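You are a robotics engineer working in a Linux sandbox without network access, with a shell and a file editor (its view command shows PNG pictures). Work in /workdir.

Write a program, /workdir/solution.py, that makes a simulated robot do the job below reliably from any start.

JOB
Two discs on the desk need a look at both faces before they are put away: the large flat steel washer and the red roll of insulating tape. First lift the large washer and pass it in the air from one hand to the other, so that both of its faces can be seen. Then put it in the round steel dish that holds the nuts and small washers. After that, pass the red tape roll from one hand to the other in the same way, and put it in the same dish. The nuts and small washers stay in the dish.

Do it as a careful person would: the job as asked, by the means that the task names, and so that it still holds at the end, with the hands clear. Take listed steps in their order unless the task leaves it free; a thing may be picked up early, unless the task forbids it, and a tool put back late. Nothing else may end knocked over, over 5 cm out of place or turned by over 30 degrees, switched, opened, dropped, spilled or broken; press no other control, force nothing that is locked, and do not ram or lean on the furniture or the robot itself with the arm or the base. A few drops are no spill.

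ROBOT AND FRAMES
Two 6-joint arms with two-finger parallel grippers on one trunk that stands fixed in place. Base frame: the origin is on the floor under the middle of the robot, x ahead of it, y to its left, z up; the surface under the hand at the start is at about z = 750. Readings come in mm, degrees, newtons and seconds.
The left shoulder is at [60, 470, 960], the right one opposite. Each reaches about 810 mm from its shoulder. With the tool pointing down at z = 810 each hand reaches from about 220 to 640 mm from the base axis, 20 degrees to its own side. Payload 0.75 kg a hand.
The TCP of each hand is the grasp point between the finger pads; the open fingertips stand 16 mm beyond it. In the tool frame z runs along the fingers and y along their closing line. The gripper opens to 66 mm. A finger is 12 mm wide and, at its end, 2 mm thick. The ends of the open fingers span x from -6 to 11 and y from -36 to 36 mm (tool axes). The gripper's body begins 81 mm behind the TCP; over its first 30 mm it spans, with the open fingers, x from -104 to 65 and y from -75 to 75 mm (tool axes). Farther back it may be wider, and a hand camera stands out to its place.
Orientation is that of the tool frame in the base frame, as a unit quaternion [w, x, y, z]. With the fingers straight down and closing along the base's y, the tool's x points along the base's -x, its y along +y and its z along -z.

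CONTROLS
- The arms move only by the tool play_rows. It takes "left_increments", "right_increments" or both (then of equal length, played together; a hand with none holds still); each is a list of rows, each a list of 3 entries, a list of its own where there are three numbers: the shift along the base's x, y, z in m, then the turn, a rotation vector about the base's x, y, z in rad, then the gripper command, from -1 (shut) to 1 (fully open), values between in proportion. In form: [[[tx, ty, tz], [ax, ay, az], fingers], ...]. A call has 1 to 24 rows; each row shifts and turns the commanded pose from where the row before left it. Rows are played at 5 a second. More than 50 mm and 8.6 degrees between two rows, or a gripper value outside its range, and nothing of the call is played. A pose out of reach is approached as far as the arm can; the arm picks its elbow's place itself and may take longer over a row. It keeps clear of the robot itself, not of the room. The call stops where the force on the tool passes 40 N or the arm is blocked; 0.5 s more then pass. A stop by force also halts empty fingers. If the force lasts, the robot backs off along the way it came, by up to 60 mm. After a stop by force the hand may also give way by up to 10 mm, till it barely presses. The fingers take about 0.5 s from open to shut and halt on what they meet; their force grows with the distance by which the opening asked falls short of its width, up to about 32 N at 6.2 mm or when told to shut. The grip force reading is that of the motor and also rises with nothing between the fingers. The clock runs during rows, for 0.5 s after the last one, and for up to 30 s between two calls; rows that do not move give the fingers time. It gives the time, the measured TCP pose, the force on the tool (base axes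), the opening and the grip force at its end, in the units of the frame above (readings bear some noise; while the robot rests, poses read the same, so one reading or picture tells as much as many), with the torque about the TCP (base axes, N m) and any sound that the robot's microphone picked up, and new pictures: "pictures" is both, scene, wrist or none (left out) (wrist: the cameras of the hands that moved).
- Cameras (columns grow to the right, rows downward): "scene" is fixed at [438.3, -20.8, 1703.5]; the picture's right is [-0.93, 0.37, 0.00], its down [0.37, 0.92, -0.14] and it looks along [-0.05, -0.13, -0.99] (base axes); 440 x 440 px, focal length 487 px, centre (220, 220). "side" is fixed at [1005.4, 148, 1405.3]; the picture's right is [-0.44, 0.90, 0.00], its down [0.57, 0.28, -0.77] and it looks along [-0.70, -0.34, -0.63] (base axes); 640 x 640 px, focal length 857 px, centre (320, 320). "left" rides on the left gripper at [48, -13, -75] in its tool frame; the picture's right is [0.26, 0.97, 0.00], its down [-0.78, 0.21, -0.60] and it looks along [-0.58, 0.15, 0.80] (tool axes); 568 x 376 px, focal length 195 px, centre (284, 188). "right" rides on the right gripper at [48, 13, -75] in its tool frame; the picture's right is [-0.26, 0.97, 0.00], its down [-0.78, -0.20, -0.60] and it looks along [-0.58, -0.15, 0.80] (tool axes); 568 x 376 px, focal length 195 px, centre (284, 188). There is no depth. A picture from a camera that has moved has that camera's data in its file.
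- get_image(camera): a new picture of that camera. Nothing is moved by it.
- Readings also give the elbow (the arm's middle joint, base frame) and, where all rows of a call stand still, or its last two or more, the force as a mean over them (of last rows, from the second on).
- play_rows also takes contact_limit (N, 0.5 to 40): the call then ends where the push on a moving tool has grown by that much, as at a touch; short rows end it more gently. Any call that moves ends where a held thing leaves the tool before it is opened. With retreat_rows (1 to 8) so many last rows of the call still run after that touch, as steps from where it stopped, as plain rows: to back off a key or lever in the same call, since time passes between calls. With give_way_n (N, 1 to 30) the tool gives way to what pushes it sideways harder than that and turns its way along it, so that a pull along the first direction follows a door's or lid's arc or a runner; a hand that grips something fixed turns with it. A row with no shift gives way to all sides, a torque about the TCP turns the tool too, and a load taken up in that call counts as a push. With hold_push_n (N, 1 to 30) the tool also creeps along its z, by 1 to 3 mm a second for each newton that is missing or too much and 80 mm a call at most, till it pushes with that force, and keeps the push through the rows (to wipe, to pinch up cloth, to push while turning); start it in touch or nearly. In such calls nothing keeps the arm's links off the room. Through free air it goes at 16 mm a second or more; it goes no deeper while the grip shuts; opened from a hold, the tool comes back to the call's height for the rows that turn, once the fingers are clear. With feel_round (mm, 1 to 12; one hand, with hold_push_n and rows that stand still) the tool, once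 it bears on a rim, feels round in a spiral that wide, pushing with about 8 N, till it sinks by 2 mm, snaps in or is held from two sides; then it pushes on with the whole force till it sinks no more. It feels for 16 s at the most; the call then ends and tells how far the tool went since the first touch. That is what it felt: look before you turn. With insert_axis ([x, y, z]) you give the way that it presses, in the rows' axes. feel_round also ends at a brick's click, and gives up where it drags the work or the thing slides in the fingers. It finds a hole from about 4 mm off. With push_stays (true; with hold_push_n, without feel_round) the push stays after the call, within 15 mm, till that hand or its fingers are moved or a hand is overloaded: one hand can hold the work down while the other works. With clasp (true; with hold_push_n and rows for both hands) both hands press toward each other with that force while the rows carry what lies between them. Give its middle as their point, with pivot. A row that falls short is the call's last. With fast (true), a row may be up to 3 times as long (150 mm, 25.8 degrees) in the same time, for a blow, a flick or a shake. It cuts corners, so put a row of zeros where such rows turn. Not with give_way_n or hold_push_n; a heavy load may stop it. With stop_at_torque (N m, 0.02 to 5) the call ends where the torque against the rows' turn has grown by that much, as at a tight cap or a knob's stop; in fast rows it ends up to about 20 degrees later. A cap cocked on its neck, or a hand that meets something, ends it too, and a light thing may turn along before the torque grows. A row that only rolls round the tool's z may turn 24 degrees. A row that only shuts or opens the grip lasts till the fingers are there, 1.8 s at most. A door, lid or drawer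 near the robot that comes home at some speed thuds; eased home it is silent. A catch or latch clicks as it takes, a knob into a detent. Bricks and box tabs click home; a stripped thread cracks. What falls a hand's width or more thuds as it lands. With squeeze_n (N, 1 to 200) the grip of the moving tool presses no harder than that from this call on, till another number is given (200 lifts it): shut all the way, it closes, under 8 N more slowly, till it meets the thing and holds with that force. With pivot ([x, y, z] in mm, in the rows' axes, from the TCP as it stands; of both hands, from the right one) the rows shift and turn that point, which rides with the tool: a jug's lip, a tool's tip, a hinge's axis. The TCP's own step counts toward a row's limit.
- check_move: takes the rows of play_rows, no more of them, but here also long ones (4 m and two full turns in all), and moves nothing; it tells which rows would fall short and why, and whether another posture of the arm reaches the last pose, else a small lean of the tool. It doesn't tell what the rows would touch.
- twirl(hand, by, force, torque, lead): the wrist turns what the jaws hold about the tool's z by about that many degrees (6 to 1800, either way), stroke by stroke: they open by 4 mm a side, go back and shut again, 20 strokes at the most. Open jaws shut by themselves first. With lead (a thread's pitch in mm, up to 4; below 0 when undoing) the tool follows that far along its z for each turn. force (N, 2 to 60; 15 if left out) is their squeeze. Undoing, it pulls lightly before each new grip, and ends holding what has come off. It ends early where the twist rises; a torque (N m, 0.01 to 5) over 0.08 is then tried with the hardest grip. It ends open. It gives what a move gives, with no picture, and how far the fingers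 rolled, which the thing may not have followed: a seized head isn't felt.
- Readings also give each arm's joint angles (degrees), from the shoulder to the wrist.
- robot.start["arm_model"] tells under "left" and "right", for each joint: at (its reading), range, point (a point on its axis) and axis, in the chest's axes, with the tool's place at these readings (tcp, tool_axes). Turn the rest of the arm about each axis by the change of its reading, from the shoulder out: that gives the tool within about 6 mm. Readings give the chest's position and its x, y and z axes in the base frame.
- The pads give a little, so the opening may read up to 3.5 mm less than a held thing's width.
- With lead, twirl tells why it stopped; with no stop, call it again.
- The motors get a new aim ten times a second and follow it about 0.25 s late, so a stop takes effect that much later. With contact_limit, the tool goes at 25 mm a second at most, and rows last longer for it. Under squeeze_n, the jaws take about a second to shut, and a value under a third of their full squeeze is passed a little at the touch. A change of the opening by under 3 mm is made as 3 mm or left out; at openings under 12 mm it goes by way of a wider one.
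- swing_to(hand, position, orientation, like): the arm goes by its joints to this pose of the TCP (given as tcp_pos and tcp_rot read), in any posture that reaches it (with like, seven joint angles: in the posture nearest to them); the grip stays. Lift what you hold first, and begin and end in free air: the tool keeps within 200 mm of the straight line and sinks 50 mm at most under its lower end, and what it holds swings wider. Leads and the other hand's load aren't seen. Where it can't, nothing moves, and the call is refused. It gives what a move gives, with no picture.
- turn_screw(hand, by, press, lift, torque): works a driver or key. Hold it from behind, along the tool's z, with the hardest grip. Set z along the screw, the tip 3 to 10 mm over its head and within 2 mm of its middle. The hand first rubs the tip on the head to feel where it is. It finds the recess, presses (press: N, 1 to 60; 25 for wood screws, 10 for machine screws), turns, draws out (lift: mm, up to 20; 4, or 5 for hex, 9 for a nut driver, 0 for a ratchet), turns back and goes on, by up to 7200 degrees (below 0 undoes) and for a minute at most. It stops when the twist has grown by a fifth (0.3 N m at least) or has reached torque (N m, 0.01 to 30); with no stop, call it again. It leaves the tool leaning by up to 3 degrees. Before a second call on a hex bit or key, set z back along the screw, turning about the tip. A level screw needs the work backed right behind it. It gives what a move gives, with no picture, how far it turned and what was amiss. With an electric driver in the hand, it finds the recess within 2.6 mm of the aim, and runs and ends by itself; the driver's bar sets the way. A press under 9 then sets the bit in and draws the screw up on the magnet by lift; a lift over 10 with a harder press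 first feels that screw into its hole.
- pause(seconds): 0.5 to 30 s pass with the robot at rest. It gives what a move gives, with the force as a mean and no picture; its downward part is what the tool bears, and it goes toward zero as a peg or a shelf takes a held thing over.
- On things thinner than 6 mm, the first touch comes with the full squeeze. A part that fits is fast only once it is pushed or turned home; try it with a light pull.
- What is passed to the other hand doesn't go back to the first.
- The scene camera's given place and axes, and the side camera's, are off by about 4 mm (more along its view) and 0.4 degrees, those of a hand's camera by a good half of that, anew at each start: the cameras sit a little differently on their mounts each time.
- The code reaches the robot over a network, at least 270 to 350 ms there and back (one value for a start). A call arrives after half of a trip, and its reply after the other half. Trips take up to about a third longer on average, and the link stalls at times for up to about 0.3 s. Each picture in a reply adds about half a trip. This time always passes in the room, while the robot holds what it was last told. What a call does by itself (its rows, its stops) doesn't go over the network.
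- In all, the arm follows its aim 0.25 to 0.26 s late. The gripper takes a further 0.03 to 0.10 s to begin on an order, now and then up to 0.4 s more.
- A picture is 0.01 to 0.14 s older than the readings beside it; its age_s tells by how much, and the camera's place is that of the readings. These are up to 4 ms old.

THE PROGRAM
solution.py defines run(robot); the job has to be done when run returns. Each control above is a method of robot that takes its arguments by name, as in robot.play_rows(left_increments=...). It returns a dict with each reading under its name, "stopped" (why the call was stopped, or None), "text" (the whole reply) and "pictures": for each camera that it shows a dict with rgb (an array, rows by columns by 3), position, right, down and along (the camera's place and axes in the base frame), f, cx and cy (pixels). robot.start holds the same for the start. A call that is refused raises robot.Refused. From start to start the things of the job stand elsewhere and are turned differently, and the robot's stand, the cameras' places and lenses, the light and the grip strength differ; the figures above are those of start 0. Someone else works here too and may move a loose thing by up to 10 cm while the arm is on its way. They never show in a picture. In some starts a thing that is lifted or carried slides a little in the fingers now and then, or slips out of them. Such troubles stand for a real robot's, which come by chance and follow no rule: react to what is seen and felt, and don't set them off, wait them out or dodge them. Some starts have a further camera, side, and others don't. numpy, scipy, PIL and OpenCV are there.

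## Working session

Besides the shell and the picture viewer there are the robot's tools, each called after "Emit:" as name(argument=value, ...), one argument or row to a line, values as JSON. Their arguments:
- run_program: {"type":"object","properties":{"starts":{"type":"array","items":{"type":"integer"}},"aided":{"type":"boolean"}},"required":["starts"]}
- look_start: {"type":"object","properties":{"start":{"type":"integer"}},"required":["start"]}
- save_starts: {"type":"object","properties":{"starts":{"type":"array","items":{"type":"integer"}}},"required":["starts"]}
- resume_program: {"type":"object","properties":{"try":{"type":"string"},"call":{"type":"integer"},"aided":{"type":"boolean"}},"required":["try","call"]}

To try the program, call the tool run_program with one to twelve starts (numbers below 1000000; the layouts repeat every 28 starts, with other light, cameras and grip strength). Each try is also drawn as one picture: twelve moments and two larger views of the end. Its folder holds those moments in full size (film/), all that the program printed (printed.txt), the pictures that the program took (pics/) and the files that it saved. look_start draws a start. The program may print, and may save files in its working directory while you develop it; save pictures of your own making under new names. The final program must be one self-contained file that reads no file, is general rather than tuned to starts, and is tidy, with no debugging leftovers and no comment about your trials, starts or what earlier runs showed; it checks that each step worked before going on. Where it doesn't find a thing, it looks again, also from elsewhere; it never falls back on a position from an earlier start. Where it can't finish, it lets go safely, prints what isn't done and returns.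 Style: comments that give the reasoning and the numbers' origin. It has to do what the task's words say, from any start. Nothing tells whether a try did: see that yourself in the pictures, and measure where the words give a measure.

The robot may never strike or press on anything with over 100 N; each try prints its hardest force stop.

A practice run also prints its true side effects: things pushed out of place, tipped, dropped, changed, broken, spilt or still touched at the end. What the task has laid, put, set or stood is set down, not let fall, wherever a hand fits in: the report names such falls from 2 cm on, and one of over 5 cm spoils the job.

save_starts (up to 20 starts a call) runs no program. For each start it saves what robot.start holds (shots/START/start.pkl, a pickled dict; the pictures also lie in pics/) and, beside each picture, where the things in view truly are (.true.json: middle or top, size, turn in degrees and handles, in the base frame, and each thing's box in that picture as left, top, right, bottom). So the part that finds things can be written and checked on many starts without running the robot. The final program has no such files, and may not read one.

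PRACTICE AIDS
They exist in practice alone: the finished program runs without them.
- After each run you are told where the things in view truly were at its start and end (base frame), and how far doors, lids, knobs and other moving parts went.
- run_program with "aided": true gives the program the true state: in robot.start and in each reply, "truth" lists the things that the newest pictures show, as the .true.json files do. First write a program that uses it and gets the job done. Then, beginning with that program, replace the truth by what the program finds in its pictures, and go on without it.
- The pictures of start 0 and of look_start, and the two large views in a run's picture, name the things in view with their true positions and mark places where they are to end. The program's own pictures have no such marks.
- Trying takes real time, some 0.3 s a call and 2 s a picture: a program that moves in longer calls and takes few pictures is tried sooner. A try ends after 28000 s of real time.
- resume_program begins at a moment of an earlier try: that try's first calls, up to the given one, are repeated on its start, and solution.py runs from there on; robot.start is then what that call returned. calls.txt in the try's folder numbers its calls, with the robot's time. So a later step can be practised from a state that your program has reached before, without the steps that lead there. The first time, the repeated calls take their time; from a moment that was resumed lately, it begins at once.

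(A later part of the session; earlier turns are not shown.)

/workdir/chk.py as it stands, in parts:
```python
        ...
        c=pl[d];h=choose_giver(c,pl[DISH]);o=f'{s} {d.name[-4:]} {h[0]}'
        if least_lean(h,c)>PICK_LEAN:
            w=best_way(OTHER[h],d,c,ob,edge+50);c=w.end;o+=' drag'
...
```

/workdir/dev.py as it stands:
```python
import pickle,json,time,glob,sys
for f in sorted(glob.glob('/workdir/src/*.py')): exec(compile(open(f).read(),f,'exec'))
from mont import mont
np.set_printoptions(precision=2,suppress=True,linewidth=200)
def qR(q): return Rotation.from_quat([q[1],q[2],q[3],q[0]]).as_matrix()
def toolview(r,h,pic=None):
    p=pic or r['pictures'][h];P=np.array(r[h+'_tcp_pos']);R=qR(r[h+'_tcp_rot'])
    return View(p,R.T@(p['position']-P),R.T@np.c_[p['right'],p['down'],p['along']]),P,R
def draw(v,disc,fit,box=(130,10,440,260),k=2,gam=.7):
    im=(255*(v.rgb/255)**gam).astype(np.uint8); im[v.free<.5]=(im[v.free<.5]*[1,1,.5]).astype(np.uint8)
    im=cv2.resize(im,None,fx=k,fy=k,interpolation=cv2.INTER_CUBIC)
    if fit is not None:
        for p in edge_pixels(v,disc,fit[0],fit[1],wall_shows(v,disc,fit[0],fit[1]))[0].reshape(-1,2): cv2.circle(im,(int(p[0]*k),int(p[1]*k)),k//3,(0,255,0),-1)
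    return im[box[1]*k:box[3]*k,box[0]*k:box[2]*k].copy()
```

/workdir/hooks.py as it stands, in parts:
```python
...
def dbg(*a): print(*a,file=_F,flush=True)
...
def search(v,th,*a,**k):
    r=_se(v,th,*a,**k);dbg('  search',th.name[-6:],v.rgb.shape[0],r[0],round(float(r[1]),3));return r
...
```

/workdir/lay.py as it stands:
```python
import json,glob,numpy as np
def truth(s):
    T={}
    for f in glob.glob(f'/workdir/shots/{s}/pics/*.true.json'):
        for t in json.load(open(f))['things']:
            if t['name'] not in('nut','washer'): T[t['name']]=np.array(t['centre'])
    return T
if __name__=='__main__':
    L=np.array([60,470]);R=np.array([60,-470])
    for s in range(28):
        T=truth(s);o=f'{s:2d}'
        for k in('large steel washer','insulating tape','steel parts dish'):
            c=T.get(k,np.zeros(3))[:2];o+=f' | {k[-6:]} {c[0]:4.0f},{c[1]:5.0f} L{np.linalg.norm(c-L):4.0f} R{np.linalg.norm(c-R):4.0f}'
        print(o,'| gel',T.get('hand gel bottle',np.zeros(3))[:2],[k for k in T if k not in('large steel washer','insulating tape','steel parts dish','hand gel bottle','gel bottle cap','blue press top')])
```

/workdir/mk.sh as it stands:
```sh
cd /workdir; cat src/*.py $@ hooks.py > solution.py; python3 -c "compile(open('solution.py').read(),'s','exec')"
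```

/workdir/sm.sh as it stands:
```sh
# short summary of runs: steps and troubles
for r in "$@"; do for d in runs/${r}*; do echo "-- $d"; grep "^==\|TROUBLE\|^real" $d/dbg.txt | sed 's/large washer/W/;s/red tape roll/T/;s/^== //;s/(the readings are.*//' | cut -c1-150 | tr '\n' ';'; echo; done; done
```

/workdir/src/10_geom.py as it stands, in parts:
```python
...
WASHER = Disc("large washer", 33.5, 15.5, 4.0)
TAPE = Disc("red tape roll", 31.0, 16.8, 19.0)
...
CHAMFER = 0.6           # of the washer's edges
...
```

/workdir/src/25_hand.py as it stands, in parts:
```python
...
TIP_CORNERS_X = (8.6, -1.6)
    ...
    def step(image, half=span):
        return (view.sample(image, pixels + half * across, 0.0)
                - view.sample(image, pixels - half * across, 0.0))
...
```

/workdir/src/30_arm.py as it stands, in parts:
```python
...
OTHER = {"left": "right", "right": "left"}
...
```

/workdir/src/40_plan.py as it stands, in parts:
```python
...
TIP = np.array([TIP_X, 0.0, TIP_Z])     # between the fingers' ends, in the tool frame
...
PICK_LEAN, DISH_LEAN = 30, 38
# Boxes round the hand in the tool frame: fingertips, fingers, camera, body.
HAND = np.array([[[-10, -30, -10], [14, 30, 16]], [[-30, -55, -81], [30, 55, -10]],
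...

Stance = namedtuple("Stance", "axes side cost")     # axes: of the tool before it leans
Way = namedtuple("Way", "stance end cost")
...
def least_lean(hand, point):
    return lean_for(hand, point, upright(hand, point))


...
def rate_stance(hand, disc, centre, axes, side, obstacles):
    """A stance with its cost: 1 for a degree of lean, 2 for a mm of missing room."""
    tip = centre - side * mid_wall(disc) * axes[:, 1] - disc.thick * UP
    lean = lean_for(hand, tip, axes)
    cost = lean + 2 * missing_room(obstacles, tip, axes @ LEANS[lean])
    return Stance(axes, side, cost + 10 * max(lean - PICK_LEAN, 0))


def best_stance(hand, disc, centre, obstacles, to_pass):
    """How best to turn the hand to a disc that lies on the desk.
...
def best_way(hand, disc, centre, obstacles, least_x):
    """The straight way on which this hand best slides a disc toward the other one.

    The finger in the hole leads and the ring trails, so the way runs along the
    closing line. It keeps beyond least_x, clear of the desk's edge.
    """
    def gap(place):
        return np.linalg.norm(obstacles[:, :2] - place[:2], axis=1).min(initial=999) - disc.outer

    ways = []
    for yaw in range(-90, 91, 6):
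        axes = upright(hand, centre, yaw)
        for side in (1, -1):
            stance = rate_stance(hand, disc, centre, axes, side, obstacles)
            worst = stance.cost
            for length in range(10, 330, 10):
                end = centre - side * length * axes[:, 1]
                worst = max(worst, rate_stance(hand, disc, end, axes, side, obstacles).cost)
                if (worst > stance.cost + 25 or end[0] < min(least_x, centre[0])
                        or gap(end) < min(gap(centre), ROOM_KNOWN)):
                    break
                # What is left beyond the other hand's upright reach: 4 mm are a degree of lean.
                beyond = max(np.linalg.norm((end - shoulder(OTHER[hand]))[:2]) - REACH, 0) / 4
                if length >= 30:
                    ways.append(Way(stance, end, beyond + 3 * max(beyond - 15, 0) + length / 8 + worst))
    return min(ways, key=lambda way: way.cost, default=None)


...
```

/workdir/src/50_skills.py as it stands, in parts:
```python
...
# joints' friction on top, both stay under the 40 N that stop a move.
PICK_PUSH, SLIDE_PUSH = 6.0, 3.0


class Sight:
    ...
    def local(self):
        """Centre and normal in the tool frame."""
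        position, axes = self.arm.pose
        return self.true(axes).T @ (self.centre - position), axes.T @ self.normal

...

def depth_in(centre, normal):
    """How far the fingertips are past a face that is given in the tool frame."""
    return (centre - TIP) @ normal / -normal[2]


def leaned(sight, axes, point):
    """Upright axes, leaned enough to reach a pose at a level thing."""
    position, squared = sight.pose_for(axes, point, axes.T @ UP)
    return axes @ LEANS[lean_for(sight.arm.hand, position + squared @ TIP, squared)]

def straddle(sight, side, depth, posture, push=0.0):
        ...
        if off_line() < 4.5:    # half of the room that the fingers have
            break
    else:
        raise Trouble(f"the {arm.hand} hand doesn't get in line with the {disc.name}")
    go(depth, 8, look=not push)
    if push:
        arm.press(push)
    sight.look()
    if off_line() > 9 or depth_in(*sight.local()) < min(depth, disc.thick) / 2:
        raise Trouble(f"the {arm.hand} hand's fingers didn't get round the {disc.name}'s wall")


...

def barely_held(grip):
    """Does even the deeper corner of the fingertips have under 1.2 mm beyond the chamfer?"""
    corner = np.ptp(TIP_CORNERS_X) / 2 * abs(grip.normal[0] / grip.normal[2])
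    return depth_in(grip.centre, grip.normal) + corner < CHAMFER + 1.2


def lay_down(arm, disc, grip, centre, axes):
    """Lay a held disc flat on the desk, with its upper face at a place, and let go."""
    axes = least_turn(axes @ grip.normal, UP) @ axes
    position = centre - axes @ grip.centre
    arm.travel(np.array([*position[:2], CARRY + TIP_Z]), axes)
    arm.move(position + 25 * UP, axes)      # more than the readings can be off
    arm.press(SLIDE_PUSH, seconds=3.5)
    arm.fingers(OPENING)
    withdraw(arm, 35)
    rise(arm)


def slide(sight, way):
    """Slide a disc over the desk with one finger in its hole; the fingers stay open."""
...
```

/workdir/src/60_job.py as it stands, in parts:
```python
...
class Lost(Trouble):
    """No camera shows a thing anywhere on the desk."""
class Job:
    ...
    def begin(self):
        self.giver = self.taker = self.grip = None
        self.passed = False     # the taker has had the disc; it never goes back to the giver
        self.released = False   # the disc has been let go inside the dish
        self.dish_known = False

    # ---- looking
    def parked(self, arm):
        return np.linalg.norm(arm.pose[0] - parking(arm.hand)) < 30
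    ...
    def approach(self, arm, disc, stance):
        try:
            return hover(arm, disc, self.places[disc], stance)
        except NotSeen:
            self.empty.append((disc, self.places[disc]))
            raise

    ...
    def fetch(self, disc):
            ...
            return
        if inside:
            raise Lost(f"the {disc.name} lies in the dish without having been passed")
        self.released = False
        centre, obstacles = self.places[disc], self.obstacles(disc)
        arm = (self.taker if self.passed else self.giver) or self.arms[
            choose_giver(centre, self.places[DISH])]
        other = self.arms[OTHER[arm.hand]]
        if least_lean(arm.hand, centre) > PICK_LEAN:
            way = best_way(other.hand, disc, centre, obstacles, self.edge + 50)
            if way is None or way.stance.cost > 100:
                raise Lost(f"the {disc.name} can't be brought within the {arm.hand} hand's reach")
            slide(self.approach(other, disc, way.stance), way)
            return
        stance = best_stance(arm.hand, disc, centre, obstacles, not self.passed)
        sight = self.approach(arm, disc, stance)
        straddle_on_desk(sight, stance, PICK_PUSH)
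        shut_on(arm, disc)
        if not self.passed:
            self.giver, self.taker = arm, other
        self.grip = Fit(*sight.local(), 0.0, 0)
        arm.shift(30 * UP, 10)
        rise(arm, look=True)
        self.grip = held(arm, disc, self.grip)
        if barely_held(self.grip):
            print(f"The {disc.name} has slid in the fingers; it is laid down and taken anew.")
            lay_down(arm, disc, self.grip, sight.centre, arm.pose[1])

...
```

Emit:
run_program(
  starts=[2,7,3,8],
)

```text
start 2: the program ran to its end; ended at 193 s after 76 calls; force stops 0; side effects: none; picture: runs/014_start2/film.png
truly, at the start (base frame, mm): large steel washer middle [281.0, 205.0, 752.0], turned -74.0 degrees; steel parts dish middle [520.0, 166.0, 771.0], turned -90.0 degrees; insulating tape middle [295.0, 16.0, 759.0], turned -78.0 degrees; blue press top middle [381.0, -126.0, 850.0], turned to 0.0 degrees (shut 0.0, open 20.0); gel bottle cap middle [381.0, -126.0, 836.0], turned 154.0 degrees; hand gel bottle middle [381.0, -126.0, 794.0], turned 154.0 degrees; washer middle [498.0, 150.0, 765.0], turned -90.0 degrees; nut middle [538.0, 140.0, 768.0], turned -90.0 degrees; washer middle [498.0, 186.0, 765.0], turned -90.0 degrees; nut middle [550.0, 166.0, 768.0], turned -50.0 degrees; nut middle [540.0, 191.0, 768.0], turned -80.0 degrees; rechargeable battery middle [537.0, 429.0, 778.0], turned 95.0 degrees; rechargeable battery middle [537.0, 465.0, 778.0], turned 58.0 degrees; rechargeable battery middle [573.0, 429.0, 778.0], turned -16.0 degrees; rechargeable battery middle [573.0, 465.0, 778.0], turned -53.0 degrees; battery rack middle [555.0, 465.0, 761.0], turned -90.0 degrees
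truly, at the end (base frame, mm): large steel washer middle [518.0, 153.0, 772.0], turned 96.0 degrees; steel parts dish middle [520.0, 166.0, 771.0], turned -90.0 degrees; insulating tape middle [513.0, 157.0, 783.0], turned 114.0 degrees; parts scale tare button middle [344.0, -660.0, 769.0], slid to -0.0 (shut 0.0, open 2.0); parts scale middle [430.0, -605.0, 759.0], turned -90.0 degrees; rechargeable battery middle [537.0, 465.0, 778.0], turned 58.0 degrees; rechargeable battery middle [537.0, 429.0, 778.0], turned 95.0 degrees; rechargeable battery middle [573.0, 465.0, 778.0], turned -53.0 degrees; battery rack middle [555.0, 465.0, 761.0], turned -90.0 degrees; rechargeable battery middle [573.0, 429.0, 778.0], turned -16.0 degrees; motor test rig middle [504.0, -857.0, 779.0], turned -90.0 degrees; monitor lead plug middle [652.0, -491.0, 758.0], turned 0.0 degrees; video adapter middle [652.0, -436.0, 759.0], turned 0.0 degrees
truly, parts that move: blue press top turns from 0 (shut) to 20 (open) degrees: 0 at the start, 0 to 0 on the way, 0 at the end; parts scale tare button slides from 0 (shut) to 2 (open) mm: -0 at the start, -0 to -0 on the way, -0 at the end; test button slides from 0 (shut) to 2 (open) mm: -0 at the start, -0 to -0 on the way, -0 at the end; battery tester lid turns from 0 (shut) to 125 (open) degrees: -0 at the start, -0 to -0 on the way, -0 at the end; battery charger lid turns from 0 (shut) to 125 (open) degrees: -0 at the start, -0 to -0 on the way, -0 at the end; motor test rig lid turns from 0 (shut) to 125 (open) degrees: -0 at the start, -0 to -0 on the way, -0 at the end
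With the large washer: the right hand's fingers didn't get round the large washer's wall.
The large washer was passed and lies in the dish.
The red tape roll was passed and lies in the dish.

start 7: the program ran to its end; ended at 174 s after 69 calls; force stops 0; side effects: none; picture: runs/014_start7/film.png
truly, at the start (base frame, mm): large steel washer middle [422.0, 310.0, 752.0], turned -91.0 degrees; steel parts dish middle [554.0, 108.0, 771.0], turned -179.0 degrees; insulating tape middle [387.0, 75.0, 759.0], turned 165.0 degrees; blue press top middle [381.0, -161.0, 850.0], turned to 0.0 degrees (shut 0.0, open 20.0); gel bottle cap middle [381.0, -161.0, 836.0], turned 154.0 degrees; hand gel bottle middle [381.0, -161.0, 794.0], turned 154.0 degrees; nut middle [528.0, 89.0, 768.0], turned -179.0 degrees; nut middle [555.0, 78.0, 768.0], turned -139.0 degrees; washer middle [537.0, 129.0, 765.0], turned -179.0 degrees; rechargeable battery middle [537.0, 429.0, 778.0], turned 95.0 degrees; nut middle [579.0, 88.0, 768.0], turned -169.0 degrees; rechargeable battery middle [537.0, 465.0, 778.0], turned 58.0 degrees; washer middle [573.0, 130.0, 765.0], turned -179.0 degrees; rechargeable battery middle [573.0, 429.0, 778.0], turned -16.0 degrees; rechargeable battery middle [537.0, 501.0, 778.0], turned 21.0 degrees; rechargeable battery middle [573.0, 465.0, 778.0], turned -53.0 degrees
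truly, at the end (base frame, mm): large steel washer middle [540.0, 105.0, 773.0], turned 149.0 degrees; steel parts dish middle [554.0, 108.0, 771.0], turned -179.0 degrees; insulating tape middle [539.0, 107.0, 784.0], turned -120.0 degrees; parts scale tare button middle [344.0, -660.0, 769.0], slid to -0.0 (shut 0.0, open 2.0); parts scale middle [430.0, -605.0, 759.0], turned -90.0 degrees; motor test rig lid middle [511.0, -800.0, 807.0], turned to -0.0 degrees (shut 0.0, open 125.0); front thumb screw middle [639.0, -510.0, 758.0], turned to 0.0 degrees (shut 0.0, open 720.0); blue press top middle [381.0, -161.0, 850.0], turned to 0.0 degrees (shut 0.0, open 20.0); monitor lead plug middle [652.0, -491.0, 758.0], turned 0.0 degrees; motor test rig middle [504.0, -857.0, 779.0], turned -90.0 degrees; gel bottle cap middle [381.0, -161.0, 836.0], turned 154.0 degrees; video adapter middle [652.0, -436.0, 759.0], turned 0.0 degrees
truly, parts that move: blue press top turns from 0 (shut) to 20 (open) degrees: 0 at the start, 0 to 0 on the way, 0 at the end; front thumb screw turns from 0 (shut) to 720 (open) degrees: 0 at the start, 0 to 0 on the way, 0 at the end; test button slides from 0 (shut) to 2 (open) mm: -0 at the start, -0 to -0 on the way, -0 at the end; battery charger lid turns from 0 (shut) to 125 (open) degrees: -0 at the start, -0 to -0 on the way, -0 at the end; motor test rig lid turns from 0 (shut) to 125 (open) degrees: -0 at the start, -0 to -0 on the way, -0 at the end; battery tester lid turns from 0 (shut) to 125 (open) degrees: -0 at the start, -0 to -0 on the way, -0 at the end; parts scale tare button slides from 0 (shut) to 2 (open) mm: -0 at the start, -0 to -0 on the way, -0 at the end
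The large washer was passed and lies in the dish.
The red tape roll was passed and lies in the dish.

start 3: the program ran to its end; ended at 163 s after 67 calls; force stops 0; side effects: none; picture: runs/014_start3/film.png
truly, at the start (base frame, mm): large steel washer middle [342.0, 10.0, 752.0], turned -118.0 degrees; steel parts dish middle [574.0, -69.0, 771.0], turned -104.0 degrees; insulating tape middle [392.0, -185.0, 759.0], turned -77.0 degrees; blue press top middle [369.0, -293.0, 850.0], turned to 0.0 degrees (shut 0.0, open 20.0); gel bottle cap middle [369.0, -293.0, 836.0], turned 154.0 degrees; hand gel bottle middle [369.0, -293.0, 794.0], turned 154.0 degrees; washer middle [549.0, -79.0, 765.0], turned -104.0 degrees; nut middle [585.0, -99.0, 768.0], turned -104.0 degrees; washer middle [557.0, -44.0, 765.0], turned -104.0 degrees; nut middle [603.0, -76.0, 768.0], turned -64.0 degrees; nut middle [599.0, -49.0, 768.0], turned -94.0 degrees
truly, at the end (base frame, mm): large steel washer middle [551.0, -74.0, 769.0], turned 92.0 degrees; steel parts dish middle [574.0, -69.0, 771.0], turned -104.0 degrees; insulating tape middle [553.0, -75.0, 780.0], turned -10.0 degrees; blue press top middle [369.0, -293.0, 850.0], turned to 0.0 degrees (shut 0.0, open 20.0); gel bottle cap middle [369.0, -293.0, 836.0], turned 154.0 degrees; parts scale tare button middle [394.0, -710.0, 769.0], slid to -0.0 (shut 0.0, open 2.0); parts scale middle [480.0, -655.0, 759.0], turned -90.0 degrees; hand gel bottle middle [369.0, -293.0, 794.0], turned 154.0 degrees; rechargeable battery middle [587.0, 379.0, 778.0], turned 95.0 degrees; battery rack middle [605.0, 415.0, 761.0], turned -90.0 degrees
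truly, parts that move: blue press top turns from 0 (shut) to 20 (open) degrees: 0 at the start, 0 to 0 on the way, 0 at the end; parts scale tare button slides from 0 (shut) to 2 (open) mm: -0 at the start, -0 to -0 on the way, -0 at the end; motor test rig lid turns from 0 (shut) to 125 (open) degrees: -0 at the start, -0 to -0 on the way, -0 at the end
The large washer was passed and lies in the dish.
The red tape roll was passed and lies in the dish.

start 8: the program ran to its end; ended at 138 s after 54 calls; force stops 0; side effects: none; picture: runs/014_start8/film.png
truly, at the start (base frame, mm): large steel washer middle [409.0, 93.0, 752.0], turned -94.0 degrees; steel parts dish middle [626.0, -42.0, 771.0], turned -58.0 degrees; insulating tape middle [398.0, -92.0, 759.0], turned -45.0 degrees; blue press top middle [481.0, -375.0, 850.0], turned to 0.0 degrees (shut 0.0, open 20.0); washer middle [597.0, -37.0, 765.0], turned -57.0 degrees; gel bottle cap middle [481.0, -375.0, 836.0], turned 154.0 degrees; nut middle [629.0, -10.0, 768.0], turned -48.0 degrees; washer middle [616.0, -67.0, 765.0], turned -57.0 degrees
truly, at the end (base frame, mm): large steel washer middle [604.0, -43.0, 770.0], turned 87.0 degrees; steel parts dish middle [626.0, -42.0, 771.0], turned -57.0 degrees; insulating tape middle [597.0, -51.0, 781.0], turned 16.0 degrees; blue press top middle [481.0, -375.0, 850.0], turned to 0.0 degrees (shut 0.0, open 20.0); gel bottle cap middle [481.0, -375.0, 836.0], turned 154.0 degrees; hand gel bottle middle [481.0, -375.0, 794.0], turned 154.0 degrees; parts scale tare button middle [444.0, -710.0, 769.0], slid to -0.0 (shut 0.0, open 2.0); parts scale middle [530.0, -655.0, 759.0], turned -90.0 degrees; rechargeable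 battery middle [637.0, 379.0, 778.0], turned 95.0 degrees; battery rack middle [655.0, 415.0, 761.0], turned -90.0 degrees
truly, parts that move: blue press top turns from 0 (shut) to 20 (open) degrees: 0 at the start, 0 to 0 on the way, 0 at the end; parts scale tare button slides from 0 (shut) to 2 (open) mm: -0 at the start, -0 to -0 on the way, -0 at the end
The large washer was passed and lies in the dish.
The red tape roll was passed and lies in the dish.
```

```bash
cd /workdir && bash sm.sh 014
```

```text
-- runs/014_start2
fetch W t0;fetch W t29;!! TROUBLE the right hand's fingers didn't get round the W's wall | ;back_off t48;fetch W t59;pass_on W t79;stow W t107;indish True;fetch T t124;pass_on T t146;stow T t173;indish True;real 262;
-- runs/014_start3
fetch W t0;pass_on W t25;stow W t50;indish True;fetch T t67;fetch T t94;pass_on T t116;stow T t142;indish True;real 211;
-- runs/014_start7
fetch W t0;fetch W t33;pass_on W t59;stow W t86;indish True;fetch T t103;pass_on T t125;stow T t153;indish True;real 234;
-- runs/014_start8
fetch W t0;pass_on W t23;stow W t50;indish True;fetch T t66;pass_on T t88;stow T t117;indish True;real 184;
```

```bash
cd /workdir && grep -B12 "TROUBLE" runs/014_start2/dbg.txt | cut -c1-150 | grep -v "^    at"; cat > st.py <<'E'
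# per-run statistics: peak force reading, grips
import sys,glob,re,numpy as np
for r in sys.argv[1:]:
  for d in sorted(glob.glob(f'runs/{r}*')):
    T=open(d+'/dbg.txt').read().split('\n');F=[];step='';out=[]
    for i,l in enumerate(T):
        if l.startswith('=='): step=l.split()[1]
        m=re.search(r' F \[([^\]]*)\]',l)
        if m: F.append((np.linalg.norm([float(x) for x in m.group(1).replace(',',' ').split()]),step))
        m=re.search(r'loc \d+ (washer|e roll) guess.* fit \[([^\]]*)\] \[([^\]]*)\] ([\d.]+)',l)
        if m:
            c=[float(x) for x in m.group(2).split()];n=[float(x) for x in m.group(3).split()]
            past=16-c[2]+(3.5-c[0])*np.radians(n[0])*-1*-1*-1+(0-c[1])*np.radians(n[1])*-1*-1*-1
            past=-( (c[0]-3.5)*np.radians(n[0])+c[1]*np.radians(n[1]))*-1+16-c[2]
            if past>-3: out.append(f"{m.group(1)[0]}{step[0]}{past:.1f}")
    print(d[5:],'maxF %.0f %s'%max(F),' '.join(out))
E
python3 st.py 013_start0 014
```

```text
  loc 6 washer guess [ 21.  -20.5 145.3] [-16.9  -0.8] fit [ 28.5 -13.8 144.1] [-15.2  -2.8] 0.97 140
  mo r t42 [326.7  72.8 808.4] err [-3.  -4.8 -1.6] [-0.1  0.4  0.2] F [1 4 5] w 35.0 q [65 50 60 -3 55 20] tilt 14
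  loc 7 washer guess [ -2.6 -23.5  55.5] [-12.5   0.2] fit [ -7.9 -24.6  54.2] [-14.1  -0.2] 0.97 113
  mo r t44 [335.4  80.  782.9] err [ 1.4 -0.   0.7] [-0.2 -0.1 -0.2] F [-10 -20   5] w 35.0 q [64 55 55 -4 54 21] tilt 16
  loc 8 washer guess [  4.6 -23.3  27.5] [-14.8  -0.2] fit [  3.1 -22.5  26.9] [-16.1  -0.1] 0.9 104
  mo r t46 [338.2  84.2 770.4] err [ 1.1 -0.1  1.6] [ 0.3 -0.5 -0. ] F [-10 -21   7] w 35.0 q [64 57 54 -4 52 21] tilt 17
  press r 6.0 moved [1.  3.1 0.2] F [-11.5, -23.9, 9.1]
  loc 9 washer guess [  7.7 -25.1  13.6] [-16.6   0. ] fit [  7.2 -24.9  13.4] [-17.2   0.1] 0.85 92
!! TROUBLE the right hand's fingers didn't get round the large washer's wall | 
013_start0 maxF 33 fetch wf2.2 wp1.7 wp8.2 wp7.1 ws7.4 ef12.8 ef14.5 ef16.5 ef17.3 ef14.0 ep10.0 ep13.4 ep13.2 es13.2
014_start2 maxF 28 stow wf3.9 wf4.6 wf4.8 wf1.4 wf2.6 wf1.7 wp0.1 wp9.8 ws9.4 ws9.6 ef13.4 ef13.5 ep13.4 ep13.4 es13.4 es13.6
014_start3 maxF 30 fetch wf2.8 wf3.9 wp2.7 wp7.3 ws5.7 ws6.9 ef15.3 ef15.0 ef17.2 ef14.6 ef13.4 ef13.9 ep13.6 ep12.5 es12.2 es12.2
014_start7 maxF 29 fetch wf2.2 wf1.5 wf1.3 wf1.2 wf2.2 wf2.0 wf2.7 wp2.3 wp10.6 ws9.6 ws11.0 ef14.4 ef14.1 ep13.7 ep14.4 es14.4 es14.4
014_start8 maxF 27 stow wf2.4 wf3.3 wp3.7 wp9.3 ws8.4 ws9.1 ef14.9 ef14.5 ep14.4 ep14.4 es14.5 es14.4
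```

```bash
cd /workdir && python3 - <<'E'
s=open('src/40_plan.py').read()
s=s.replace('Stance = namedtuple("Stance", "axes side cost") ','Stance = namedtuple("Stance", "axes side lean cost") ')
s=s.replace("return Stance(axes, side, cost + 10 * max(lean - PICK_LEAN, 0))","return Stance(axes, side, lean, cost + 10 * max(lean - PICK_LEAN, 0))")
s=s.replace("""                if length >= 30:
                    ways.append(Way(stance, end, beyond + 3 * max(beyond - 15, 0) + length / 8 + worst))""",
"""                left = beyond + 3 * max(beyond - GOOD_LEAN[disc] / 2, 0)
                if length >= 30:
                    ways.append(Way(stance, end, left + length / 8 + worst))""")
s=s.replace("""# Boxes round the hand""","""# Leaning fingers meet the thin washer with one corner only, so it wants a more upright hand.
GOOD_LEAN = {WASHER: 12, TAPE: PICK_LEAN}
# Boxes round the hand""")
open('src/40_plan.py','w').write(s)
s=open('chk.py').read()
a=s.index("        if least_lean(h,c)>PICK_LEAN")
s=s[:a]+'''        S=best_stance(h,d,c,ob,True);o+=' lean %d'%S.lean
        for k in range(3):
            if S.lean<=GOOD_LEAN[d]: break
            w=best_way(OTHER[h],d,c,ob,edge+50)
            if w is None: o+=' noway';break
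            S2=best_stance(h,d,w.end,ob,True);o+=' | drag %.0f lean0 %d cost %.0f/%.0f -> lean %d cost %.0f'%(np.linalg.norm(w.end-c),w.stance.lean,w.stance.cost,w.cost,S2.lean,S2.cost)
            if S2.cost>S.cost-5: o+=' (no)';break
            c=w.end;S=S2
        if '|' in o or S.lean>0: print(o)
'''
open('chk.py','w').write(s)
E
python3 chk.py
```

```text
0 sher l lean 14 | drag 60 lean0 4 cost 4/12 -> lean 0 cost 0
0 roll l lean 60 | drag 220 lean0 0 cost 0/28 -> lean 0 cost 0
2 sher r lean 44 | drag 190 lean0 0 cost 0/52 -> lean 17 cost 17 | drag 30 lean0 0 cost 0/9 -> lean 0 cost 15 (no)
3 roll l lean 56 | drag 180 lean0 0 cost 21/48 -> lean 0 cost 0
4 roll l lean 60 | drag 200 lean0 0 cost 0/25 -> lean 0 cost 0
5 sher r lean 27 | drag 100 lean0 0 cost 0/14 -> lean 0 cost 0
6 roll l lean 16
7 sher r lean 60 | drag 240 lean0 0 cost 0/68 -> lean 15 cost 15 | drag 60 lean0 0 cost 0/8 -> lean 0 cost 0
7 roll r lean 19
8 roll l lean 25
9 roll l lean 58 | drag 130 lean0 0 cost 0/30 -> lean 15 cost 15
10 sher r lean 60 | drag 280 lean0 0 cost 0/37 -> lean 0 cost 0
10 roll r lean 3
11 roll l lean 46 | drag 160 lean0 0 cost 0/20 -> lean 0 cost 0
13 sher l lean 5
13 roll l lean 60 | drag 220 lean0 0 cost 0/43 -> lean 17 cost 17
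14 sher r lean 60 | drag 240 lean0 0 cost 0/30 -> lean 0 cost 0
15 sher l lean 4
15 roll l lean 60 | drag 290 lean0 0 cost 0/43 -> lean 6 cost 6
21 sher l lean 3
21 roll l lean 28
22 sher r lean 60 | drag 190 lean0 0 cost 0/46 -> lean 3 cost 3
24 sher r lean 60 | drag 270 lean0 0 cost 0/93 -> lean 28 cost 37 | drag 60 lean0 3 cost 3/22 -> lean 0 cost 0
25 sher r lean 55 | drag 170 lean0 0 cost 0/21 -> lean 0 cost 0
27 sher r lean 52 | drag 140 lean0 0 cost 0/36 -> lean 9 cost 9
```

```bash
cd /workdir && python3 - <<'E'
s=open('src/50_skills.py').read()
s=s.replace('''def depth_in(centre, normal):
    """How far the fingertips are past a face that is given in the tool frame."""
    return (centre - TIP) @ normal / -normal[2]
''','''def depth_in(centre, normal):
    """How far the fingertips' middle is past a face that is given in the tool frame."""
    return (centre - TIP) @ normal / -normal[2]


def bite(centre, normal):
    """The same for the fingertips' deeper corner."""
    return depth_in(centre, normal) + np.ptp(TIP_CORNERS_X) / 2 * abs(normal[0] / normal[2])
''')
s=s.replace("depth_in(*sight.local()) < min(depth, disc.thick) / 2:","bite(*sight.local()) < max(depth / 2, LEAST_BITE):")
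a=s.index('def barely_held(');b=s.index('def lay_down(')
s=s[:a]+s[b:]
s=s.replace('''PICK_PUSH, SLIDE_PUSH = 6.0, 3.0
''','''PICK_PUSH, SLIDE_PUSH = 6.0, 3.0
LEAST_BITE = CHAMFER + 1.2      # fingers that are less deep would wedge the washer out
''')
open('src/50_skills.py','w').write(s)
s=open('src/60_job.py').read()
s=s.replace("if barely_held(self.grip):","if bite(self.grip.centre, self.grip.normal) < LEAST_BITE:")
a=s.index('        if least_lean(arm.hand, centre) > PICK_LEAN:');b=s.index('        sight = self.approach(arm, disc, stance)')
s=s[:a]+'''        stance = best_stance(arm.hand, disc, centre, obstacles, not self.passed)
        if stance.lean > GOOD_LEAN[disc] and (self.slides < 3 or stance.lean > PICK_LEAN):
            way = best_way(other.hand, disc, centre, obstacles, self.edge + 50)
            after = way and best_stance(arm.hand, disc, way.end, obstacles, not self.passed)
            if way and way.stance.cost < 100 and (
                    stance.lean > PICK_LEAN or after.lean + after.cost < stance.lean + stance.cost - 8):
                self.slides += 1
                slide(self.approach(other, disc, way.stance), way)
                return
        if stance.lean > PICK_LEAN:
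            raise Lost(f"the {disc.name} can't be brought within the {arm.hand} hand's reach")
'''+s[b:]
s=s.replace("        self.dish_known = False\n\n    # ---- looking","        self.dish_known = False\n        self.slides = 0\n\n    # ---- looking")
open('src/60_job.py','w').write(s)
E
bash mk.sh
```

```text
(no output)
```

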